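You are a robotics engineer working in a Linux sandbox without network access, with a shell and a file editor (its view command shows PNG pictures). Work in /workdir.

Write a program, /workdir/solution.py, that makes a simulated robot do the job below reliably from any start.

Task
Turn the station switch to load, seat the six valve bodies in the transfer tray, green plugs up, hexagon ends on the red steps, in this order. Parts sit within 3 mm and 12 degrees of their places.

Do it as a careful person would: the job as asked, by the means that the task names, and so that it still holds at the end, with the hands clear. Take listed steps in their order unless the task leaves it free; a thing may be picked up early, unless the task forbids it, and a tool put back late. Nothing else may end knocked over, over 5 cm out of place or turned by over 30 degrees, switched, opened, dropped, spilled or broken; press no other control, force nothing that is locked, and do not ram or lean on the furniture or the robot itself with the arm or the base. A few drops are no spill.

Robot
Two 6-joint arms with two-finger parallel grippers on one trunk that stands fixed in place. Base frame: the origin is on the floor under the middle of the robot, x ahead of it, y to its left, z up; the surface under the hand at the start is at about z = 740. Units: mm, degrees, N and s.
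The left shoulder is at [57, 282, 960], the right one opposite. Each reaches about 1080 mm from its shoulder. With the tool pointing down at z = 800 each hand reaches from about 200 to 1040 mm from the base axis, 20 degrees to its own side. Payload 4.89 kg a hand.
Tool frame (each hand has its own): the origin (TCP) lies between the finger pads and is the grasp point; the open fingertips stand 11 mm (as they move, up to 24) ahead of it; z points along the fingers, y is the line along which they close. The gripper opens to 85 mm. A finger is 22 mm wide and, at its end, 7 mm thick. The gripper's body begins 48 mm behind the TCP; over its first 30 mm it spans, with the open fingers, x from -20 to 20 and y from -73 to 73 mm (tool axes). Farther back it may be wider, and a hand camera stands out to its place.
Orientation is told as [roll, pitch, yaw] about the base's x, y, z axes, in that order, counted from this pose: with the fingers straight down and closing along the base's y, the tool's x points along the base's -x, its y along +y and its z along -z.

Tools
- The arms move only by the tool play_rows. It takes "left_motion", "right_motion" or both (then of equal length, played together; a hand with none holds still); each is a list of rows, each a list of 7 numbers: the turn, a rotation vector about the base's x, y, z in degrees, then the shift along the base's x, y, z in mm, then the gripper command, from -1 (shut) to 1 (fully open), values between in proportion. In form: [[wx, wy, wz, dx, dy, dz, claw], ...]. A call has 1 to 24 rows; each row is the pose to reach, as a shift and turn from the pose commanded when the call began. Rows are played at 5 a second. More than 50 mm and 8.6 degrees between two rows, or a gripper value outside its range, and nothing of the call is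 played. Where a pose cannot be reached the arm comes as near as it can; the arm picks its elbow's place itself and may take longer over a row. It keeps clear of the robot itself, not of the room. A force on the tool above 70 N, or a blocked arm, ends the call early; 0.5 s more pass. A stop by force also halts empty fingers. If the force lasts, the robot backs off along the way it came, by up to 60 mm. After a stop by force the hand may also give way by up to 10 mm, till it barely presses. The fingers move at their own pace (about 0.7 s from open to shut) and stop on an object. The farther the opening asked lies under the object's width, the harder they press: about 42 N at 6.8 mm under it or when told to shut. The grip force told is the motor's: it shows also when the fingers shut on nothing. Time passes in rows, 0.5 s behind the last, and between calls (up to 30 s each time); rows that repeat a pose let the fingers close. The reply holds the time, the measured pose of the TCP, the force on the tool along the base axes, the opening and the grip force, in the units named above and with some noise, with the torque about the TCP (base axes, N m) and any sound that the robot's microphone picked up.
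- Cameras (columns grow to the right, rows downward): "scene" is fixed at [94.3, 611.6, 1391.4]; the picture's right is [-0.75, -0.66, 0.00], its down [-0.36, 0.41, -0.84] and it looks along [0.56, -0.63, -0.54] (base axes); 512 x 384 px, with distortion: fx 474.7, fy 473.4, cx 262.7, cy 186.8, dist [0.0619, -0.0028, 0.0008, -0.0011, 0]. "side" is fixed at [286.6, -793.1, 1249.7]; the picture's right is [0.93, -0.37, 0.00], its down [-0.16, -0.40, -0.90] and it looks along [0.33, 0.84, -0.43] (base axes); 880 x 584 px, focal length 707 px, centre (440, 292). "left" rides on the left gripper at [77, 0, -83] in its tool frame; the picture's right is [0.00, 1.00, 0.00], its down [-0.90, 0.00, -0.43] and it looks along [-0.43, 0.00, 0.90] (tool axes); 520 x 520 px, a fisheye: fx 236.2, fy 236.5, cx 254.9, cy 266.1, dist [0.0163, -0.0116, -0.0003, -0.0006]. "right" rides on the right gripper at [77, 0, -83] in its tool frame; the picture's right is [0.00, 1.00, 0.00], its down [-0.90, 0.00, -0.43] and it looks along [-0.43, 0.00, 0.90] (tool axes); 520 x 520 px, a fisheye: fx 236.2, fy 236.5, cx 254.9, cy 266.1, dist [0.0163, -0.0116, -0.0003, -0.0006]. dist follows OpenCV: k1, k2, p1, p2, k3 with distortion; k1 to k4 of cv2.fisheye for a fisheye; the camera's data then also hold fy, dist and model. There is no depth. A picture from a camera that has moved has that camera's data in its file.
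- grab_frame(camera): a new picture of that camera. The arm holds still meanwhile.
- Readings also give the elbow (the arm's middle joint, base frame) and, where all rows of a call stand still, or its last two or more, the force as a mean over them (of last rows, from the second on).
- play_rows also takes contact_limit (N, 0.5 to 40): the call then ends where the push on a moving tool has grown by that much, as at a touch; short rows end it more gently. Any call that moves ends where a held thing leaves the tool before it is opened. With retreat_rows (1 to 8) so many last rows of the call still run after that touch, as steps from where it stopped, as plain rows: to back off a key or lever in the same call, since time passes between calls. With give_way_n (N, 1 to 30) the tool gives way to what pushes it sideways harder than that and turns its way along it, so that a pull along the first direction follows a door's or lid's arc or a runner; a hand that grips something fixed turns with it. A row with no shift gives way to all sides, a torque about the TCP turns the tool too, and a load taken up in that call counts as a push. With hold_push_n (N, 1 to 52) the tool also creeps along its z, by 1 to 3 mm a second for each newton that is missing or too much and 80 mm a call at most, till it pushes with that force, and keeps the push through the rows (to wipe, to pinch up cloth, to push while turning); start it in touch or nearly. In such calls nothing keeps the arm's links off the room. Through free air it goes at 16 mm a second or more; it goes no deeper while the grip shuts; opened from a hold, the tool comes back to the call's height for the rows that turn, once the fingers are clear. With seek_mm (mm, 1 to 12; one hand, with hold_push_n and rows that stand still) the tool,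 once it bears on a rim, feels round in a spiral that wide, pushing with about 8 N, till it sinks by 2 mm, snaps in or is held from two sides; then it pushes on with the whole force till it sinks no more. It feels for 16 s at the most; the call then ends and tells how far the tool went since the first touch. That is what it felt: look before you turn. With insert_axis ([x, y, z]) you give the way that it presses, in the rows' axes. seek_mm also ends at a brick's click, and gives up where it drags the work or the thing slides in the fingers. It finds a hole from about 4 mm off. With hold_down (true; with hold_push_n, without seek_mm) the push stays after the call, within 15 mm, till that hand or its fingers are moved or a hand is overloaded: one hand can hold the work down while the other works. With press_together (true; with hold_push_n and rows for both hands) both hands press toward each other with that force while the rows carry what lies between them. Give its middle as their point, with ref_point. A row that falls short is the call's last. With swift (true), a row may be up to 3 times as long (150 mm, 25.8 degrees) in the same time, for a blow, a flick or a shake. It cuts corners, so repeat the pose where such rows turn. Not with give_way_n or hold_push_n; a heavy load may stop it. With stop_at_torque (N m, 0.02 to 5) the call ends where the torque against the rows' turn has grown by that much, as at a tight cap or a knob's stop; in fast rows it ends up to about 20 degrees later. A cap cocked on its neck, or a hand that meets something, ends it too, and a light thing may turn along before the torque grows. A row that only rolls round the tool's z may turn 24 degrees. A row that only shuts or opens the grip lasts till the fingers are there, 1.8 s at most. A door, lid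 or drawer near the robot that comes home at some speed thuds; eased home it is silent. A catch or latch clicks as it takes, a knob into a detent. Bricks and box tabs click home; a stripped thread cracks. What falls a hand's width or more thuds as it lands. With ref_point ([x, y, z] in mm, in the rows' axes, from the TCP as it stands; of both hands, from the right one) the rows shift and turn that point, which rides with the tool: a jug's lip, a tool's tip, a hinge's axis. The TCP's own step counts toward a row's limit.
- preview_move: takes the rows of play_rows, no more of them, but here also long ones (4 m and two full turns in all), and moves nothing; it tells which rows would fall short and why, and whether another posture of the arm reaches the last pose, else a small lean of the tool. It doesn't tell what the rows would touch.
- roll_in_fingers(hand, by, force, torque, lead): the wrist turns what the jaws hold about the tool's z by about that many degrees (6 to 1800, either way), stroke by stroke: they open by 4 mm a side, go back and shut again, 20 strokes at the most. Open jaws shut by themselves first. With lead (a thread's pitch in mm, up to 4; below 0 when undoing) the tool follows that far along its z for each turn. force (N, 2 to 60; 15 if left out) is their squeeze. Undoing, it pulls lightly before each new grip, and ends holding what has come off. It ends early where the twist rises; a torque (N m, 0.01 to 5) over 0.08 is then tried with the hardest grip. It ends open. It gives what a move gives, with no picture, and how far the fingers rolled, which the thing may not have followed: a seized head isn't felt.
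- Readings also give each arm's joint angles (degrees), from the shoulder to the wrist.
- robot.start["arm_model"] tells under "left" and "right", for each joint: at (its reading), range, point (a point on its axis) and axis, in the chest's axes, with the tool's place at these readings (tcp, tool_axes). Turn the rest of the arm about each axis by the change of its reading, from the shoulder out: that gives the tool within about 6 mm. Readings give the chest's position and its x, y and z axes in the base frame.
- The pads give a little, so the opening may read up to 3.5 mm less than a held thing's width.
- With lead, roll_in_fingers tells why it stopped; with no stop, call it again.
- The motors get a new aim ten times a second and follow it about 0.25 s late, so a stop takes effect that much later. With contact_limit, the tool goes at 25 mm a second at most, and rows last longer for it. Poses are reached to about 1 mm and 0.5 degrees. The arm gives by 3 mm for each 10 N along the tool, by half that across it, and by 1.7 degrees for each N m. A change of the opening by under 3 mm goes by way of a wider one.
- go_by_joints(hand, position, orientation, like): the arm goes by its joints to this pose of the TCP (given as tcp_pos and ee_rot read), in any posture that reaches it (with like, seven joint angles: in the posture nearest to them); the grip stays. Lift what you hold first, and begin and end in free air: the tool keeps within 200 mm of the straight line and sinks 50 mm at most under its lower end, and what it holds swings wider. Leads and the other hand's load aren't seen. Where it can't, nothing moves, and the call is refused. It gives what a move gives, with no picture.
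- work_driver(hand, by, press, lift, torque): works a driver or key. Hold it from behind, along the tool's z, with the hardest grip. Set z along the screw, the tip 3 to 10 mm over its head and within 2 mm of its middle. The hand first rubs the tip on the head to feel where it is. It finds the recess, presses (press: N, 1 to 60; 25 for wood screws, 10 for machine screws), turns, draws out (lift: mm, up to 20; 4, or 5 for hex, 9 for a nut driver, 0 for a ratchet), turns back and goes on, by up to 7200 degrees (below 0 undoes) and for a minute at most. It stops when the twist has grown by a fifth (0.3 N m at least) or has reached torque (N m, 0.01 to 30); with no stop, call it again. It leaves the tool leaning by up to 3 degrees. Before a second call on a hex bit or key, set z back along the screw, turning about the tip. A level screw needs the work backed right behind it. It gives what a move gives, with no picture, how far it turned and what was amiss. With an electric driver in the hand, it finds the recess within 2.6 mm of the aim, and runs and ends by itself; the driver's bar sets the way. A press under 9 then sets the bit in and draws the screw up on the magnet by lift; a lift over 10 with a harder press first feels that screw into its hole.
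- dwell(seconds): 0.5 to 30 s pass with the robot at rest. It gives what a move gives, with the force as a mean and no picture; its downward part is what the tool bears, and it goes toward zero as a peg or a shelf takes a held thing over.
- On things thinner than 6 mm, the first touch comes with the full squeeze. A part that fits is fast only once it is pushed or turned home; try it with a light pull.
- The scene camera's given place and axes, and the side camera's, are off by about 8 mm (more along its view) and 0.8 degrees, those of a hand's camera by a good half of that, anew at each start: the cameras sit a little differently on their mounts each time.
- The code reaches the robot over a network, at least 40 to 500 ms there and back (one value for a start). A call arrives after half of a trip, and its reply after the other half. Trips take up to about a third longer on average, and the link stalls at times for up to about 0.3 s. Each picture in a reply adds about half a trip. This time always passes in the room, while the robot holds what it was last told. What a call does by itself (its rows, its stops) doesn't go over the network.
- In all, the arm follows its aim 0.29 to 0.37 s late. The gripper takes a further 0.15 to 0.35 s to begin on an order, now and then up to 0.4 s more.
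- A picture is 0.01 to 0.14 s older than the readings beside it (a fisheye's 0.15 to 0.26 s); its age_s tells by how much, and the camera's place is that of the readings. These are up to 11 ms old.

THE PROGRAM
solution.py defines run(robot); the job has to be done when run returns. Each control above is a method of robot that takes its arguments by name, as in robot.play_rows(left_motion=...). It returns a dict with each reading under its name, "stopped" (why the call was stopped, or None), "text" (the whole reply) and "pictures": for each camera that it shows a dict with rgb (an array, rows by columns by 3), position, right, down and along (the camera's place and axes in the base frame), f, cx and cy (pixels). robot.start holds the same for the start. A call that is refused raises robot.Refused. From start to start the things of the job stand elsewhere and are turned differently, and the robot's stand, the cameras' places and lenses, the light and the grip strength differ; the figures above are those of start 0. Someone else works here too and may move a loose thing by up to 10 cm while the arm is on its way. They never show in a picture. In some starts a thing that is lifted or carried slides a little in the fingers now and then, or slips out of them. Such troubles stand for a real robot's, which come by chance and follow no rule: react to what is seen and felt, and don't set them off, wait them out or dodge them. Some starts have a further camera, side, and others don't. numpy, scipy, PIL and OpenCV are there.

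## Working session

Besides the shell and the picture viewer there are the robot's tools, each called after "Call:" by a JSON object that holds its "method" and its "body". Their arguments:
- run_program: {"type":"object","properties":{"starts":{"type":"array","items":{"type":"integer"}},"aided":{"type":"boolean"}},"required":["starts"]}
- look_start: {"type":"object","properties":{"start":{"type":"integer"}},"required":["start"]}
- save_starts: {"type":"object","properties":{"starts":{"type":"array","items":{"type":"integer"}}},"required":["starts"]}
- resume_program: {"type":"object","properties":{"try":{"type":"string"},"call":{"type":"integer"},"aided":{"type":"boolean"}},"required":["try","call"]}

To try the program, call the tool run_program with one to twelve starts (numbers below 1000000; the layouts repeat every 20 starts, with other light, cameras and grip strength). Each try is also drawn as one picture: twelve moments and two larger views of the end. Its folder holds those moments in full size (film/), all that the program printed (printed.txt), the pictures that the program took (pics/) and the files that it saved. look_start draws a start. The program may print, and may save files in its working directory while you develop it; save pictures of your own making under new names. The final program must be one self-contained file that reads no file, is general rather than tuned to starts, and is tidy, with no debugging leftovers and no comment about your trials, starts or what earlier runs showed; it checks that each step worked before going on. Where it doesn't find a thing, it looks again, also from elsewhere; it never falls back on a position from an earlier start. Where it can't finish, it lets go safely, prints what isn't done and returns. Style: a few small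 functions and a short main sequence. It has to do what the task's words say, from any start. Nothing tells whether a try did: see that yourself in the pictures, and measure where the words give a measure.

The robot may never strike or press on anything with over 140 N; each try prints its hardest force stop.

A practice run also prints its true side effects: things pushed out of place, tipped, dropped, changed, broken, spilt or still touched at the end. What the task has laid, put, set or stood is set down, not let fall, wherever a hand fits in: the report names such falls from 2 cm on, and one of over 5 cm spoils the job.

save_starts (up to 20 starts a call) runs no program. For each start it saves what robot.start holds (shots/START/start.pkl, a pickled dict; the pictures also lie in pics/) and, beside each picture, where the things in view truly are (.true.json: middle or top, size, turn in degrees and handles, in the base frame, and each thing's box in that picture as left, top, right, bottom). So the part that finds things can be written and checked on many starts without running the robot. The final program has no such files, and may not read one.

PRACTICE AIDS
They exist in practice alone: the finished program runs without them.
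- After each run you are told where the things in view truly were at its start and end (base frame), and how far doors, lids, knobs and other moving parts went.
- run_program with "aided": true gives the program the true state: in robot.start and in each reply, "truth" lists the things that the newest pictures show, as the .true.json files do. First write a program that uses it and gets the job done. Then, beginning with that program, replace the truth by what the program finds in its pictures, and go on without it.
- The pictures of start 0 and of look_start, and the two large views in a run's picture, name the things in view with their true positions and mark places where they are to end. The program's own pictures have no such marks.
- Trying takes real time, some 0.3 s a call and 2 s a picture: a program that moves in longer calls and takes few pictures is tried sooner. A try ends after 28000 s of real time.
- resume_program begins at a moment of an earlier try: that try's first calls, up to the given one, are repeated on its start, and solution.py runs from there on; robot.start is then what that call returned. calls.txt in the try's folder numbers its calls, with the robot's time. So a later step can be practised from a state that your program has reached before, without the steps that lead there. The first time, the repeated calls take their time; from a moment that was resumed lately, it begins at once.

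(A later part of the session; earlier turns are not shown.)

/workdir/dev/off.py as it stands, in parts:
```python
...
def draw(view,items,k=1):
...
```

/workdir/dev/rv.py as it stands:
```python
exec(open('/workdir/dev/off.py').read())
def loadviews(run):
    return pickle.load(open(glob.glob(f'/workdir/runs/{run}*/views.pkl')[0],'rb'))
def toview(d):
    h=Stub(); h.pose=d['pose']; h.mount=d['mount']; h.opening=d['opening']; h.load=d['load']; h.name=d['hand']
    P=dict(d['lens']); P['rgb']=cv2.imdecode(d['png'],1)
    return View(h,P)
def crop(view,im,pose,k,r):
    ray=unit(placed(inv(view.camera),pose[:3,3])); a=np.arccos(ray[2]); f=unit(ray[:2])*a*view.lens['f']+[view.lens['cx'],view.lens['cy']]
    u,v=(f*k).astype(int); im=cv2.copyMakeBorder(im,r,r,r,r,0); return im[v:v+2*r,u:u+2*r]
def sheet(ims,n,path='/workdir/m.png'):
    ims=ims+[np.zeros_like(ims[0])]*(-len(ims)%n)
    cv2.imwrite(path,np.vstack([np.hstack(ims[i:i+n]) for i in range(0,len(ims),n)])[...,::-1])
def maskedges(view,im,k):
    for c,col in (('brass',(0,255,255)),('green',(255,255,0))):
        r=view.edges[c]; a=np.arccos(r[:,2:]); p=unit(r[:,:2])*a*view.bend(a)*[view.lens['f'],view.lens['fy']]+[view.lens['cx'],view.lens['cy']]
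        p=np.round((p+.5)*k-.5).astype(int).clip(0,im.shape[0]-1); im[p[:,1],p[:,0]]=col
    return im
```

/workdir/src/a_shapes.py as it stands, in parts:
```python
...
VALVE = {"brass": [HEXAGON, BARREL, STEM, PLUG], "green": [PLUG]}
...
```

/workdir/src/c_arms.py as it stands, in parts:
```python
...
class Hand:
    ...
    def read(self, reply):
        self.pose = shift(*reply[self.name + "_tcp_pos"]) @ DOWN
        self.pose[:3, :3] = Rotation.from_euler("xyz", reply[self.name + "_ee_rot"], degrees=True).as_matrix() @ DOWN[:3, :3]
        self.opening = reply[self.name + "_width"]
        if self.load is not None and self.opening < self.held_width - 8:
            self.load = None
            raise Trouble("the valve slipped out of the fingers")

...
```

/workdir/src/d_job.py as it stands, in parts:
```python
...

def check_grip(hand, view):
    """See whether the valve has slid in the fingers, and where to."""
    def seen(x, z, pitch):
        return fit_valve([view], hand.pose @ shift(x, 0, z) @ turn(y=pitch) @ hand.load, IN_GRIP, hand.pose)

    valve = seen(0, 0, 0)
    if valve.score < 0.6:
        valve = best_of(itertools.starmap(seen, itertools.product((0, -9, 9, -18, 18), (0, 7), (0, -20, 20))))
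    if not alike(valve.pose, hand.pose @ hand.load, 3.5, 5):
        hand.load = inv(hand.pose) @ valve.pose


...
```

```bash
cd /workdir && for s in 1 2 3 13; do echo "== $s"; grep -E "calibrate|TROUBLE|heard|left the tool|stopped" runs/011_start$s/printed.txt | cut -c1-210 | awk 'NR<=14'; done; grep -h "press" runs/011_start{2,3,13}/printed.txt | cut -c1-70 | paste - - | head -20
```

```text
== 1
[31s c17 p5] calibrate left mount [ 74.1  -5.3 -81.7] tray (555.2,-71.3,740.0 y16.8 t0.0) true [555.0, -71.0] 17.0 cpu 4.8
[58s c26 p6]     play_rows   ['heard: click, click'] [624.6, 236.0, 825.3] F [-1.4, 5.8, -0.3] w 9.1 24.9
[100s c46 p11] calibrate right mount [ 74.8  -1.9 -73.4] tray (555.0,-71.2,740.0 y16.6 t0.0) true [555.0, -71.0] 17.0 cpu 4.2
[1226s c550 p97] set_down TROUBLE the valve does not go into its pocket
[1685s c756 p129] set_down TROUBLE the valve does not go into its pocket
[1731s c776 p131] set_down TROUBLE the valve does not go into its pocket
== 2
[38s c20 p6] calibrate left mount [ 74.9  -1.1 -76.3] tray (622.9,243.9,740.0 y138.2 t0.0) true [623.0, 244.0] 138.0 cpu 4.1
[63s c29 p7]     play_rows   ['heard: click, click'] [775.3, 385.5, 825.2] F [1.8, 2.3, -0.5] w 8.8 24.6
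[108s c53 p13] calibrate right mount [ 76.    0.2 -76.7] tray (557.6,276.6,740.0 y138.1 t0.0) true [558.0, 277.0] 138.0 cpu 4.4
[219s c102 p22]     play_rows  stopped in row 12 (right hand): the held thing left the tool; the commanded pose is now the measured one  [651.5, 126.0, 863.7] F [1.4, -2.2, -1.2] w 0.0 31.1
[219s c102 p22] set_down TROUBLE the valve slipped out of the fingers
[267s c122 p26]     play_rows  stopped in row 7 (right hand): the held thing left the tool; the commanded pose is now the measured one  [769.1, -54.6, 860.7] F [0.1, -0.3, -1.0] w 0.0 33.1
[267s c122 p26] set_down TROUBLE the valve slipped out of the fingers
[499s c226 p46]     play_rows  stopped in row 4 (right hand): the held thing left the tool; the commanded pose is now the measured one  [590.4, -39.5, 858.3] F [0.3, 0.2, 0.3] w 0.0 33.1
[499s c226 p46] pick_up TROUBLE the valve slipped out of the fingers
[531s c239 p49] pick_up TROUBLE things do not lie as they did
[569s c254 p53] pick_up TROUBLE things do not lie as they did
[690s c305 p62]     play_rows  stopped in row 4 (left hand): the held thing left the tool; the commanded pose is now the measured one  [655.1, -30.3, 853.0] F [0.0, -0.2, -0.2] w 0.0 33.4
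[690s c305 p62] pick_up TROUBLE the valve slipped out of the fingers
[806s c352 p71] pick_up TROUBLE things do not lie as they did
== 3
[32s c20 p6] calibrate left mount [ 78.4   0.3 -93.1] tray (694.4,48.3,740.0 y6.9 t0.0) true [694.0, 48.0] 7.0 cpu 4.5
[54s c29 p7]     play_rows   ['heard: click, click'] [775.4, 285.0, 825.9] F [-2.5, 2.7, -0.2] w 8.8 21.3
[90s c50 p12] calibrate right mount [ 74.4   1.3 -77.1] tray (694.3,48.3,740.0 y6.7 t0.0) true [694.0, 48.0] 7.0 cpu 5.2
[188s c97 p21]     play_rows  stopped in row 4 (right hand): the held thing left the tool; the commanded pose is now the measured one  [687.1, -195.6, 861.2] F [-0.2, 0.5, -1.0] w 0.0 34.2
[188s c97 p21] pick_up TROUBLE the valve slipped out of the fingers
[267s c138 p30] pick_up TROUBLE things do not lie as they did
[472s c240 p48]     play_rows  stopped in row 4 (right hand): the held thing left the tool; the commanded pose is now the measured one  [694.4, -118.5, 854.5] F [-0.3, -0.1, 0.0] w 0.0 30.9
[472s c240 p48] pick_up TROUBLE the valve slipped out of the fingers
== 13
[33s c17 p5] calibrate left mount [ 77.9  -4.1 -85.3] tray (801.1,67.7,740.0 y93.6 t0.0) true [801.0, 68.0] -86.0 cpu 4.9
[56s c26 p6]     play_rows   ['heard: click, click'] [724.1, 385.6, 826.1] F [-0.5, 3.6, 2.7] w 8.9 19.6
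[96s c47 p11] calibrate right mount [ 67.1   0.3 -75.7] tray (801.2,67.6,740.0 y93.3 t0.0) true [801.0, 68.0] -86.0 cpu 5.2
[206s c96 p20]     play_rows  stopped in row 7 (left hand): the held thing left the tool; the commanded pose is now the measured one  [783.2, 63.6, 871.3] F [0.2, 0.6, 0.0] w 0.1 27.2
[206s c96 p20] set_down TROUBLE the valve slipped out of the fingers
[492s c227 p44]     play_rows feel stopped in row 8 (left hand): the force on the tool changed by as much as was asked; the commanded pose now li  [600.4, -229.9, 788.4] F [0.0, -0.5, 2.3] w 56.5 1.3
[492s c227 p44] pick_up TROUBLE something is in the way of the fingers
[521s c240 p47] pick_up TROUBLE things do not lie as they did
[641s c291 p56]     play_rows feel stopped in row 6 (left hand): the held thing left the tool; the commanded pose is now the measured one  [769.2, 142.5, 833.7] F [0.0, -0.4, -0.2] w 0.0 26.3
[641s c291 p56] set_down TROUBLE the valve slipped out of the fingers
[169s c80 p19]     press [-0.  -1.6 -0.  -0.3  0.  -0.1] w 42.3	[174s c82 p19]     press [-1.   0.7  0.1  0.1 -0.  -0.1] w 42.3
[340s c154 p33]     press [-1.5  0.6  0.   0.   0.1 -0. ] w 42.2	[400s c181 p38]     press [-0.7  0.9 -0.3  0.1  0.1 -0.2] w 42.1
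[458s c208 p43]     press (579.7,-39.7,760.8 y-0.1 t0.3) w 53.6	[636s c283 p59]     press [ 0.  -0.  12.3 -0.   0.   0. ] w 42.0
[641s c285 p59]     press [-0.7 -1.2  1.8 -0.   0.1  0. ] w 42.0	[767s c336 p68]     press (500.1,-80.0,761.1 y0.0 t0.6) w 53.7
[875s c380 p76]     press (659.4,-79.4,760.5 y0.3 t0.1) w 53.5	[953s c414 p83]     press [ 0.9  0.2  0.7 -0.1  0.2  0.1] w 42.1
[1024s c444 p88]     press (580.0,-39.3,761.2 y-0.0 t112.0) w 53.3	[1126s c489 p98]     press (419.8,-39.3,760.6 y-0.2 t0.2) w 53.3
[147s c78 p18]     press [-0.1 -0.1 -0.   0.2  0.   0.1] w 42.0	[242s c125 p27]     press [ 0.2  0.2 -0.   0.1 -0.  -0.1] w 41.8
[324s c166 p35]     press [-0.8 -0.   2.7  0.1  0.2  0.3] w 42.0	[381s c194 p40]     press [-0.8  0.7 -0.1  0.   0.  -0.3] w 42.3
[437s c222 p45]     press [-0.4 -0.2  0.7  0.   0.  -0.2] w 42.1	[541s c271 p54]     press (460.4,-39.8,760.6 y0.2 t0.1) w 53.7
[594s c298 p59]     press [-0.5  0.4  1.8 -0.1  0.3  0.2] w 42.0	[154s c74 p17]     press [-1.1  0.4  2.9 -0.1  0.2  0.1] w 42.2
[278s c127 p26]     press [-0.6 -0.1 -0.1  0.1 -0.  -0.1] w 42.1	[338s c155 p31]     press [-0.3 -0.5  0.1 -0.1 -0.   0. ] w 41.9
[399s c183 p36]     press [-0.6 -0.1 -0.   0.2  0.   0. ] w 41.7	[451s c210 p41]     press [-0.1 -0.9  0.1  0.1 -0.1 -0. ] w 41.9
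[585s c267 p52]     press (579.4,-40.2,760.5 y-0.1 t0.3) w 53.6	
```

```bash
cd /workdir && grep -E "check_grip" runs/011_start{2,3,13}/printed.txt | sed 's/runs.011_//; s/printed.txt://; s/check_grip//; s/cpu.*//; s/change \[0. 0. 0. 0. 0. 0.\]//' | cut -c1-190 | awk '{print}' | grep -E "change|w[0-9.]+ +like 0\.[0-4]" | head -30; sed -n 5,24p runs/011_start1/printed.txt | cut -c1-250
```

```text
start2/[393s c179 p38]  fit [ 0.5  0.1  3.6  0.2 -3.9  0. ] 0.80 w42.1 change [ 0.5  0.1  3.6  0.2 -3.9  0. ] like 0.80 err[-0.6 -0.3 -0.2] dy0.1 tt4 
start2/[621s c277 p58]  fit [-1.4  0.3  3.1  0.5 -0.4  0.1] 0.82 w42.0  like 0.49 err[-0.5 -1.3  1.1] dy0.3 tt1 
start2/[629s c281 p59]  fit [-0.1  0.3  2.2  0.5 -0.3  0.2] 0.81 w42.0  like 0.48 err[-0.7 -1.1  1.7] dy0.3 tt1 
start2/[750s c330 p67]  fit [ 8.  -0.5 -5.5 -7.5  8.4 -7.3] 0.58 w53.7 change [ -2.2   1.3   1.8  -5.7 -18.7  -2.4] like 0.65 err[-0.7  0.7 -0.2] dy6.1 tt0 
start2/[761s c334 p68]  fit [ 2.2 -0.7 -1.5  3.3  0.7  5.1] 0.61 w53.7 change [ 2.2 -0.7 -1.5  3.3  0.7  5.1] like 0.61 err[-0.1 -1.4 -0.3] dy-0.1 tt18 
start2/[938s c408 p82]  fit [-2.2  0.4  1.6 -0.2  2.7  0.3] 0.73 w42.1  like 0.48 err[-1.2 -1.4 -0. ] dy0.3 tt2 
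start3/[312s c160 p34]  fit [-0.2 -0.2  2.3  0.2 -3.   0.6] 0.84 w42.0  like 0.47 err[-0.3 -0.4  1.3] dy-0.0 tt2 
start3/[319s c164 p35]  fit [ 0.9  0.   1.7  0.1 -2.4  0.5] 0.79 w42.0  like 0.43 err[-0.  -0.6  2. ] dy-0.0 tt2 
start3/[425s c216 p44]  fit [ 0.4 -0.1  4.5  0.2 -7.4  0.5] 0.76 w42.1 change [ 0.4 -0.1  4.5  0.2 -7.4  0.5] like 0.76 err[-0.2  1.6  0. ] dy-0.3 tt6 
[100s c46 p11] calibrate right mount [ 74.8  -1.9 -73.4] tray (555.0,-71.2,740.0 y16.6 t0.0) true [555.0, -71.0] 17.0 cpu 4.2
[114s c52 p13] take_stock  cpu 0.0
[114s c52 p13] check_tray tray (555.2,-71.3,740.0 y16.6 t0.0) true [555.0, -71.0] 17.0 seated  cpu 1.6
[121s c55 p14] take_stock 0.91(413.5,-243.1,761.0 y0.2 t0.0) err[0.5 0.9 0.5] dy-0.8 tt0 0.84(611.2,-404.6,761.0 y169.0 t0.0) err[0.2 0.4 0.5] dy-1.0 tt0 0.87(799.5,-367.1,761.0 y-179.2 t0.0) err[-1.5 -0.1  0.5] dy0.8 tt0 0.89(570.3,-520.4,761.0 y123
[121s c55 p14] plan right valve (413.5,-243.1,761.0 y0.2 t0.0) grasp w42 tilt0 -> (493.0,-128.0,771.0 y106.6 t0.0) cpu 0.5
[129s c59 p15] take_stock 0.89(412.6,-243.8,761.0 y1.0 t0.0) err[-0.4  0.2  0.5] dy-0.0 tt0 0.84(611.2,-404.6,761.0 y169.0 t0.0) err[0.2 0.4 0.5] dy-1.0 tt0 0.87(799.5,-367.1,761.0 y-179.2 t0.0) err[-1.5 -0.1  0.5] dy0.8 tt0 0.89(570.3,-520.4,761.0 y
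[140s c64 p15] pick_up width 42.1 cpu 0.4
[146s c67 p16] check_grip fit [ 0.4 -0.1  0.   0.3 -1.1  0.1] 0.84 w42.1 change [0. 0. 0. 0. 0. 0.] like 0.78 err[ 0.1  0.  -0.1] dy-0.3 tt0 cpu 0.3
[154s c71 p17] check_grip fit [ 1.1 -0.1 -0.4  0.3 -0.9  0.3] 0.82 w42.1 change [0. 0. 0. 0. 0. 0.] like 0.70 err[ 0.  -0.2  0. ] dy-0.4 tt0 cpu 0.3
[161s c73 p17]     press [-0.9  0.3  0.   0.   0.1 -0. ] w 42.1
[165s c75 p17] set_down tray (554.8,-71.3,740.0 y16.6 t0.0) true [555.0, -71.0] 17.0 cpu 1.6
[181s c82 p19] take_stock 0.84(611.2,-404.6,761.0 y169.0 t0.0) err[0.2 0.4 0.5] dy-1.0 tt0 0.87(799.5,-367.1,761.0 y-179.2 t0.0) err[-1.5 -0.1  0.5] dy0.8 tt0 0.89(570.3,-520.4,761.0 y123.0 t0.0) err[-0.7  1.6  0.5] dy-0.0 tt0 0.85(751.1,-302.6,761.0
[181s c82 p19] check_tray tray (555.1,-71.1,740.0 y16.5 t0.0) true [555.0, -71.0] 17.0 seated 0.89[-0.1 -0.5  2.1 -0.4 -0.4  0.6] cpu 2.0
[181s c82 p19] plan right valve (570.3,-520.4,761.0 y123.0 t0.0) grasp w42 tilt0 -> (565.5,-106.2,771.0 y106.5 t0.0) cpu 0.3
[190s c86 p20] take_stock 0.84(611.2,-404.6,761.0 y169.0 t0.0) err[0.2 0.4 0.5] dy-1.0 tt0 0.87(799.5,-367.1,761.0 y-179.2 t0.0) err[-1.5 -0.1  0.5] dy0.8 tt0 0.87(570.8,-522.0,761.0 y122.4 t0.0) err[-0.2  0.   0.5] dy-0.6 tt0 0.85(751.1,-302.6,761.0
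[202s c91 p20] pick_up width 42.2 cpu 0.4
[207s c94 p21] check_grip fit [ 1.7  0.   0.3 -0.4 -1.7  0.7] 0.84 w42.2 change [0. 0. 0. 0. 0. 0.] like 0.55 err[-0.2  1.3  0.9] dy0.4 tt1 cpu 0.3
[217s c98 p22] check_grip fit [ 2.2  0.  -0.  -0.5 -1.6  0.4] 0.83 w42.2 change [0. 0. 0. 0. 0. 0.] like 0.55 err[-0.3  0.8  0.4] dy0.4 tt1 cpu 0.3
[223s c100 p22]     press [ 0.2 -0.4  0.6 -0.3  0.4 -0.1] w 42.2
[227s c102 p22] set_down tray (555.2,-71.2,740.0 y16.5 t0.0) true [555.0, -71.0] 17.0 cpu 1.7
```

```bash
cd /workdir && cat > dev/t8.py <<'E'
exec(open('dev/rv.py').read())
import sys
D=loadviews(sys.argv[1]); ims=[]
for n in map(int,sys.argv[2:]):
    d=D[n]; v=toview(d); nx=D[min(n+1,len(D)-1)]
    ims.append(draw(v,[(p,VALVE['brass'],(255,0,255)) for s,p in nx['loose']]))
sheet(ims,3)
E
python3 dev/t8.py 011_start2 22 23 24 26 131 134; grep -E "take_stock|plan|TROUBLE" runs/011_start2/printed.txt | sed -n '8,24p' | sed -E 's/0\.[0-9]+\([^)]*t0\.0\) err\[[^]]*\] dy[-0-9.]+ tt0 //g' | cut -c1-230
```

```text
[219s c102 p22] set_down TROUBLE the valve slipped out of the fingers
[233s c109 p24] take_stock cpu 0.1
[242s c112 p25] take_stock 0.77(820.6,70.2,761.0 y-142.5 t112.0) err[-3.2 -2.5 -0.2] dy1.5 tt112 cpu 0.8
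[242s c112 p25] plan right valve (870.6,-230.0,761.0 y140.6 t0.0) grasp w42 tilt0 -> (533.2,249.1,771.0 y48.1 t0.0) cpu 0.3
[252s c116 p26] take_stock 0.77(820.6,70.2,761.0 y-142.5 t112.0) err[-3.2 -2.5 -0.2] dy1.5 tt112 cpu 0.4
[267s c122 p26] set_down TROUBLE the valve slipped out of the fingers
[282s c129 p28] take_stock 0.77(820.6,70.2,761.0 y-142.5 t112.0) err[-3.2 -2.5 -0.2] dy1.5 tt112 cpu 0.1
[290s c132 p29] take_stock 0.77(820.6,70.2,761.0 y-142.5 t112.0) err[-3.2 -2.5 -0.2] dy1.5 tt112 cpu 0.1
[294s c135 p30] take_stock 0.77(820.6,70.2,761.0 y-142.5 t112.0) err[-3.2 -2.5 -0.2] dy1.5 tt112 0.68(992.0,-230.8,761.0 y-2.8 t112.0) err[-2.6  0.1 -7.2] dy2.2 tt60 cpu 0.8
[294s c135 p30] plan right valve (681.3,-121.4,761.0 y-149.7 t0.0) grasp w42 tilt0 -> (533.3,249.3,771.0 y48.1 t0.0) cpu 0.4
[305s c139 p31] take_stock 0.77(820.6,70.2,761.0 y-142.5 t112.0) err[-3.2 -2.5 -0.2] dy1.5 tt112 0.68(992.0,-230.8,761.0 y-2.8 t112.0) err[-2.6  0.1 -7.2] dy2.2 tt60 cpu 0.2
[358s c163 p35] take_stock 0.77(820.6,70.2,761.0 y-142.5 t112.0) err[-3.2 -2.5 -0.2] dy1.5 tt112 0.68(992.0,-230.8,761.0 y-2.8 t112.0) err[-2.6  0.1 -7.2] dy2.2 tt60 cpu 0.1
[358s c163 p35] plan right valve (619.1,-282.0,761.0 y14.0 t0.0) grasp w42 tilt0 -> (589.5,198.5,771.0 y48.1 t0.0) cpu 0.2
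[367s c167 p36] take_stock 0.77(820.6,70.2,761.0 y-142.5 t112.0) err[-3.2 -2.5 -0.2] dy1.5 tt112 0.68(992.0,-230.8,761.0 y-2.8 t112.0) err[-2.6  0.1 -7.2] dy2.2 tt60 cpu 0.1
[416s c190 p40] take_stock 0.77(820.6,70.2,761.0 y-142.5 t112.0) err[-3.2 -2.5 -0.2] dy1.5 tt112 0.68(992.0,-230.8,761.0 y-2.8 t112.0) err[-2.6  0.1 -7.2] dy2.2 tt60 cpu 0.1
[416s c190 p40] plan right valve (922.3,-85.3,761.0 y-75.6 t0.0) grasp w54 tilt18 -> (580.0,-40.0,761.0 y0.0 t0.0) cpu 0.4
[426s c194 p41] take_stock 0.89(824.2,72.4,761.0 y-142.1 t112.0) err[ 0.3 -0.3 -0.2] dy1.9 tt112 0.57(993.3,-228.5,761.0 y-3.0 t112.0) err[ -2.1 -13.3  -7.2] dy2.0 tt60 cpu 1.2
```

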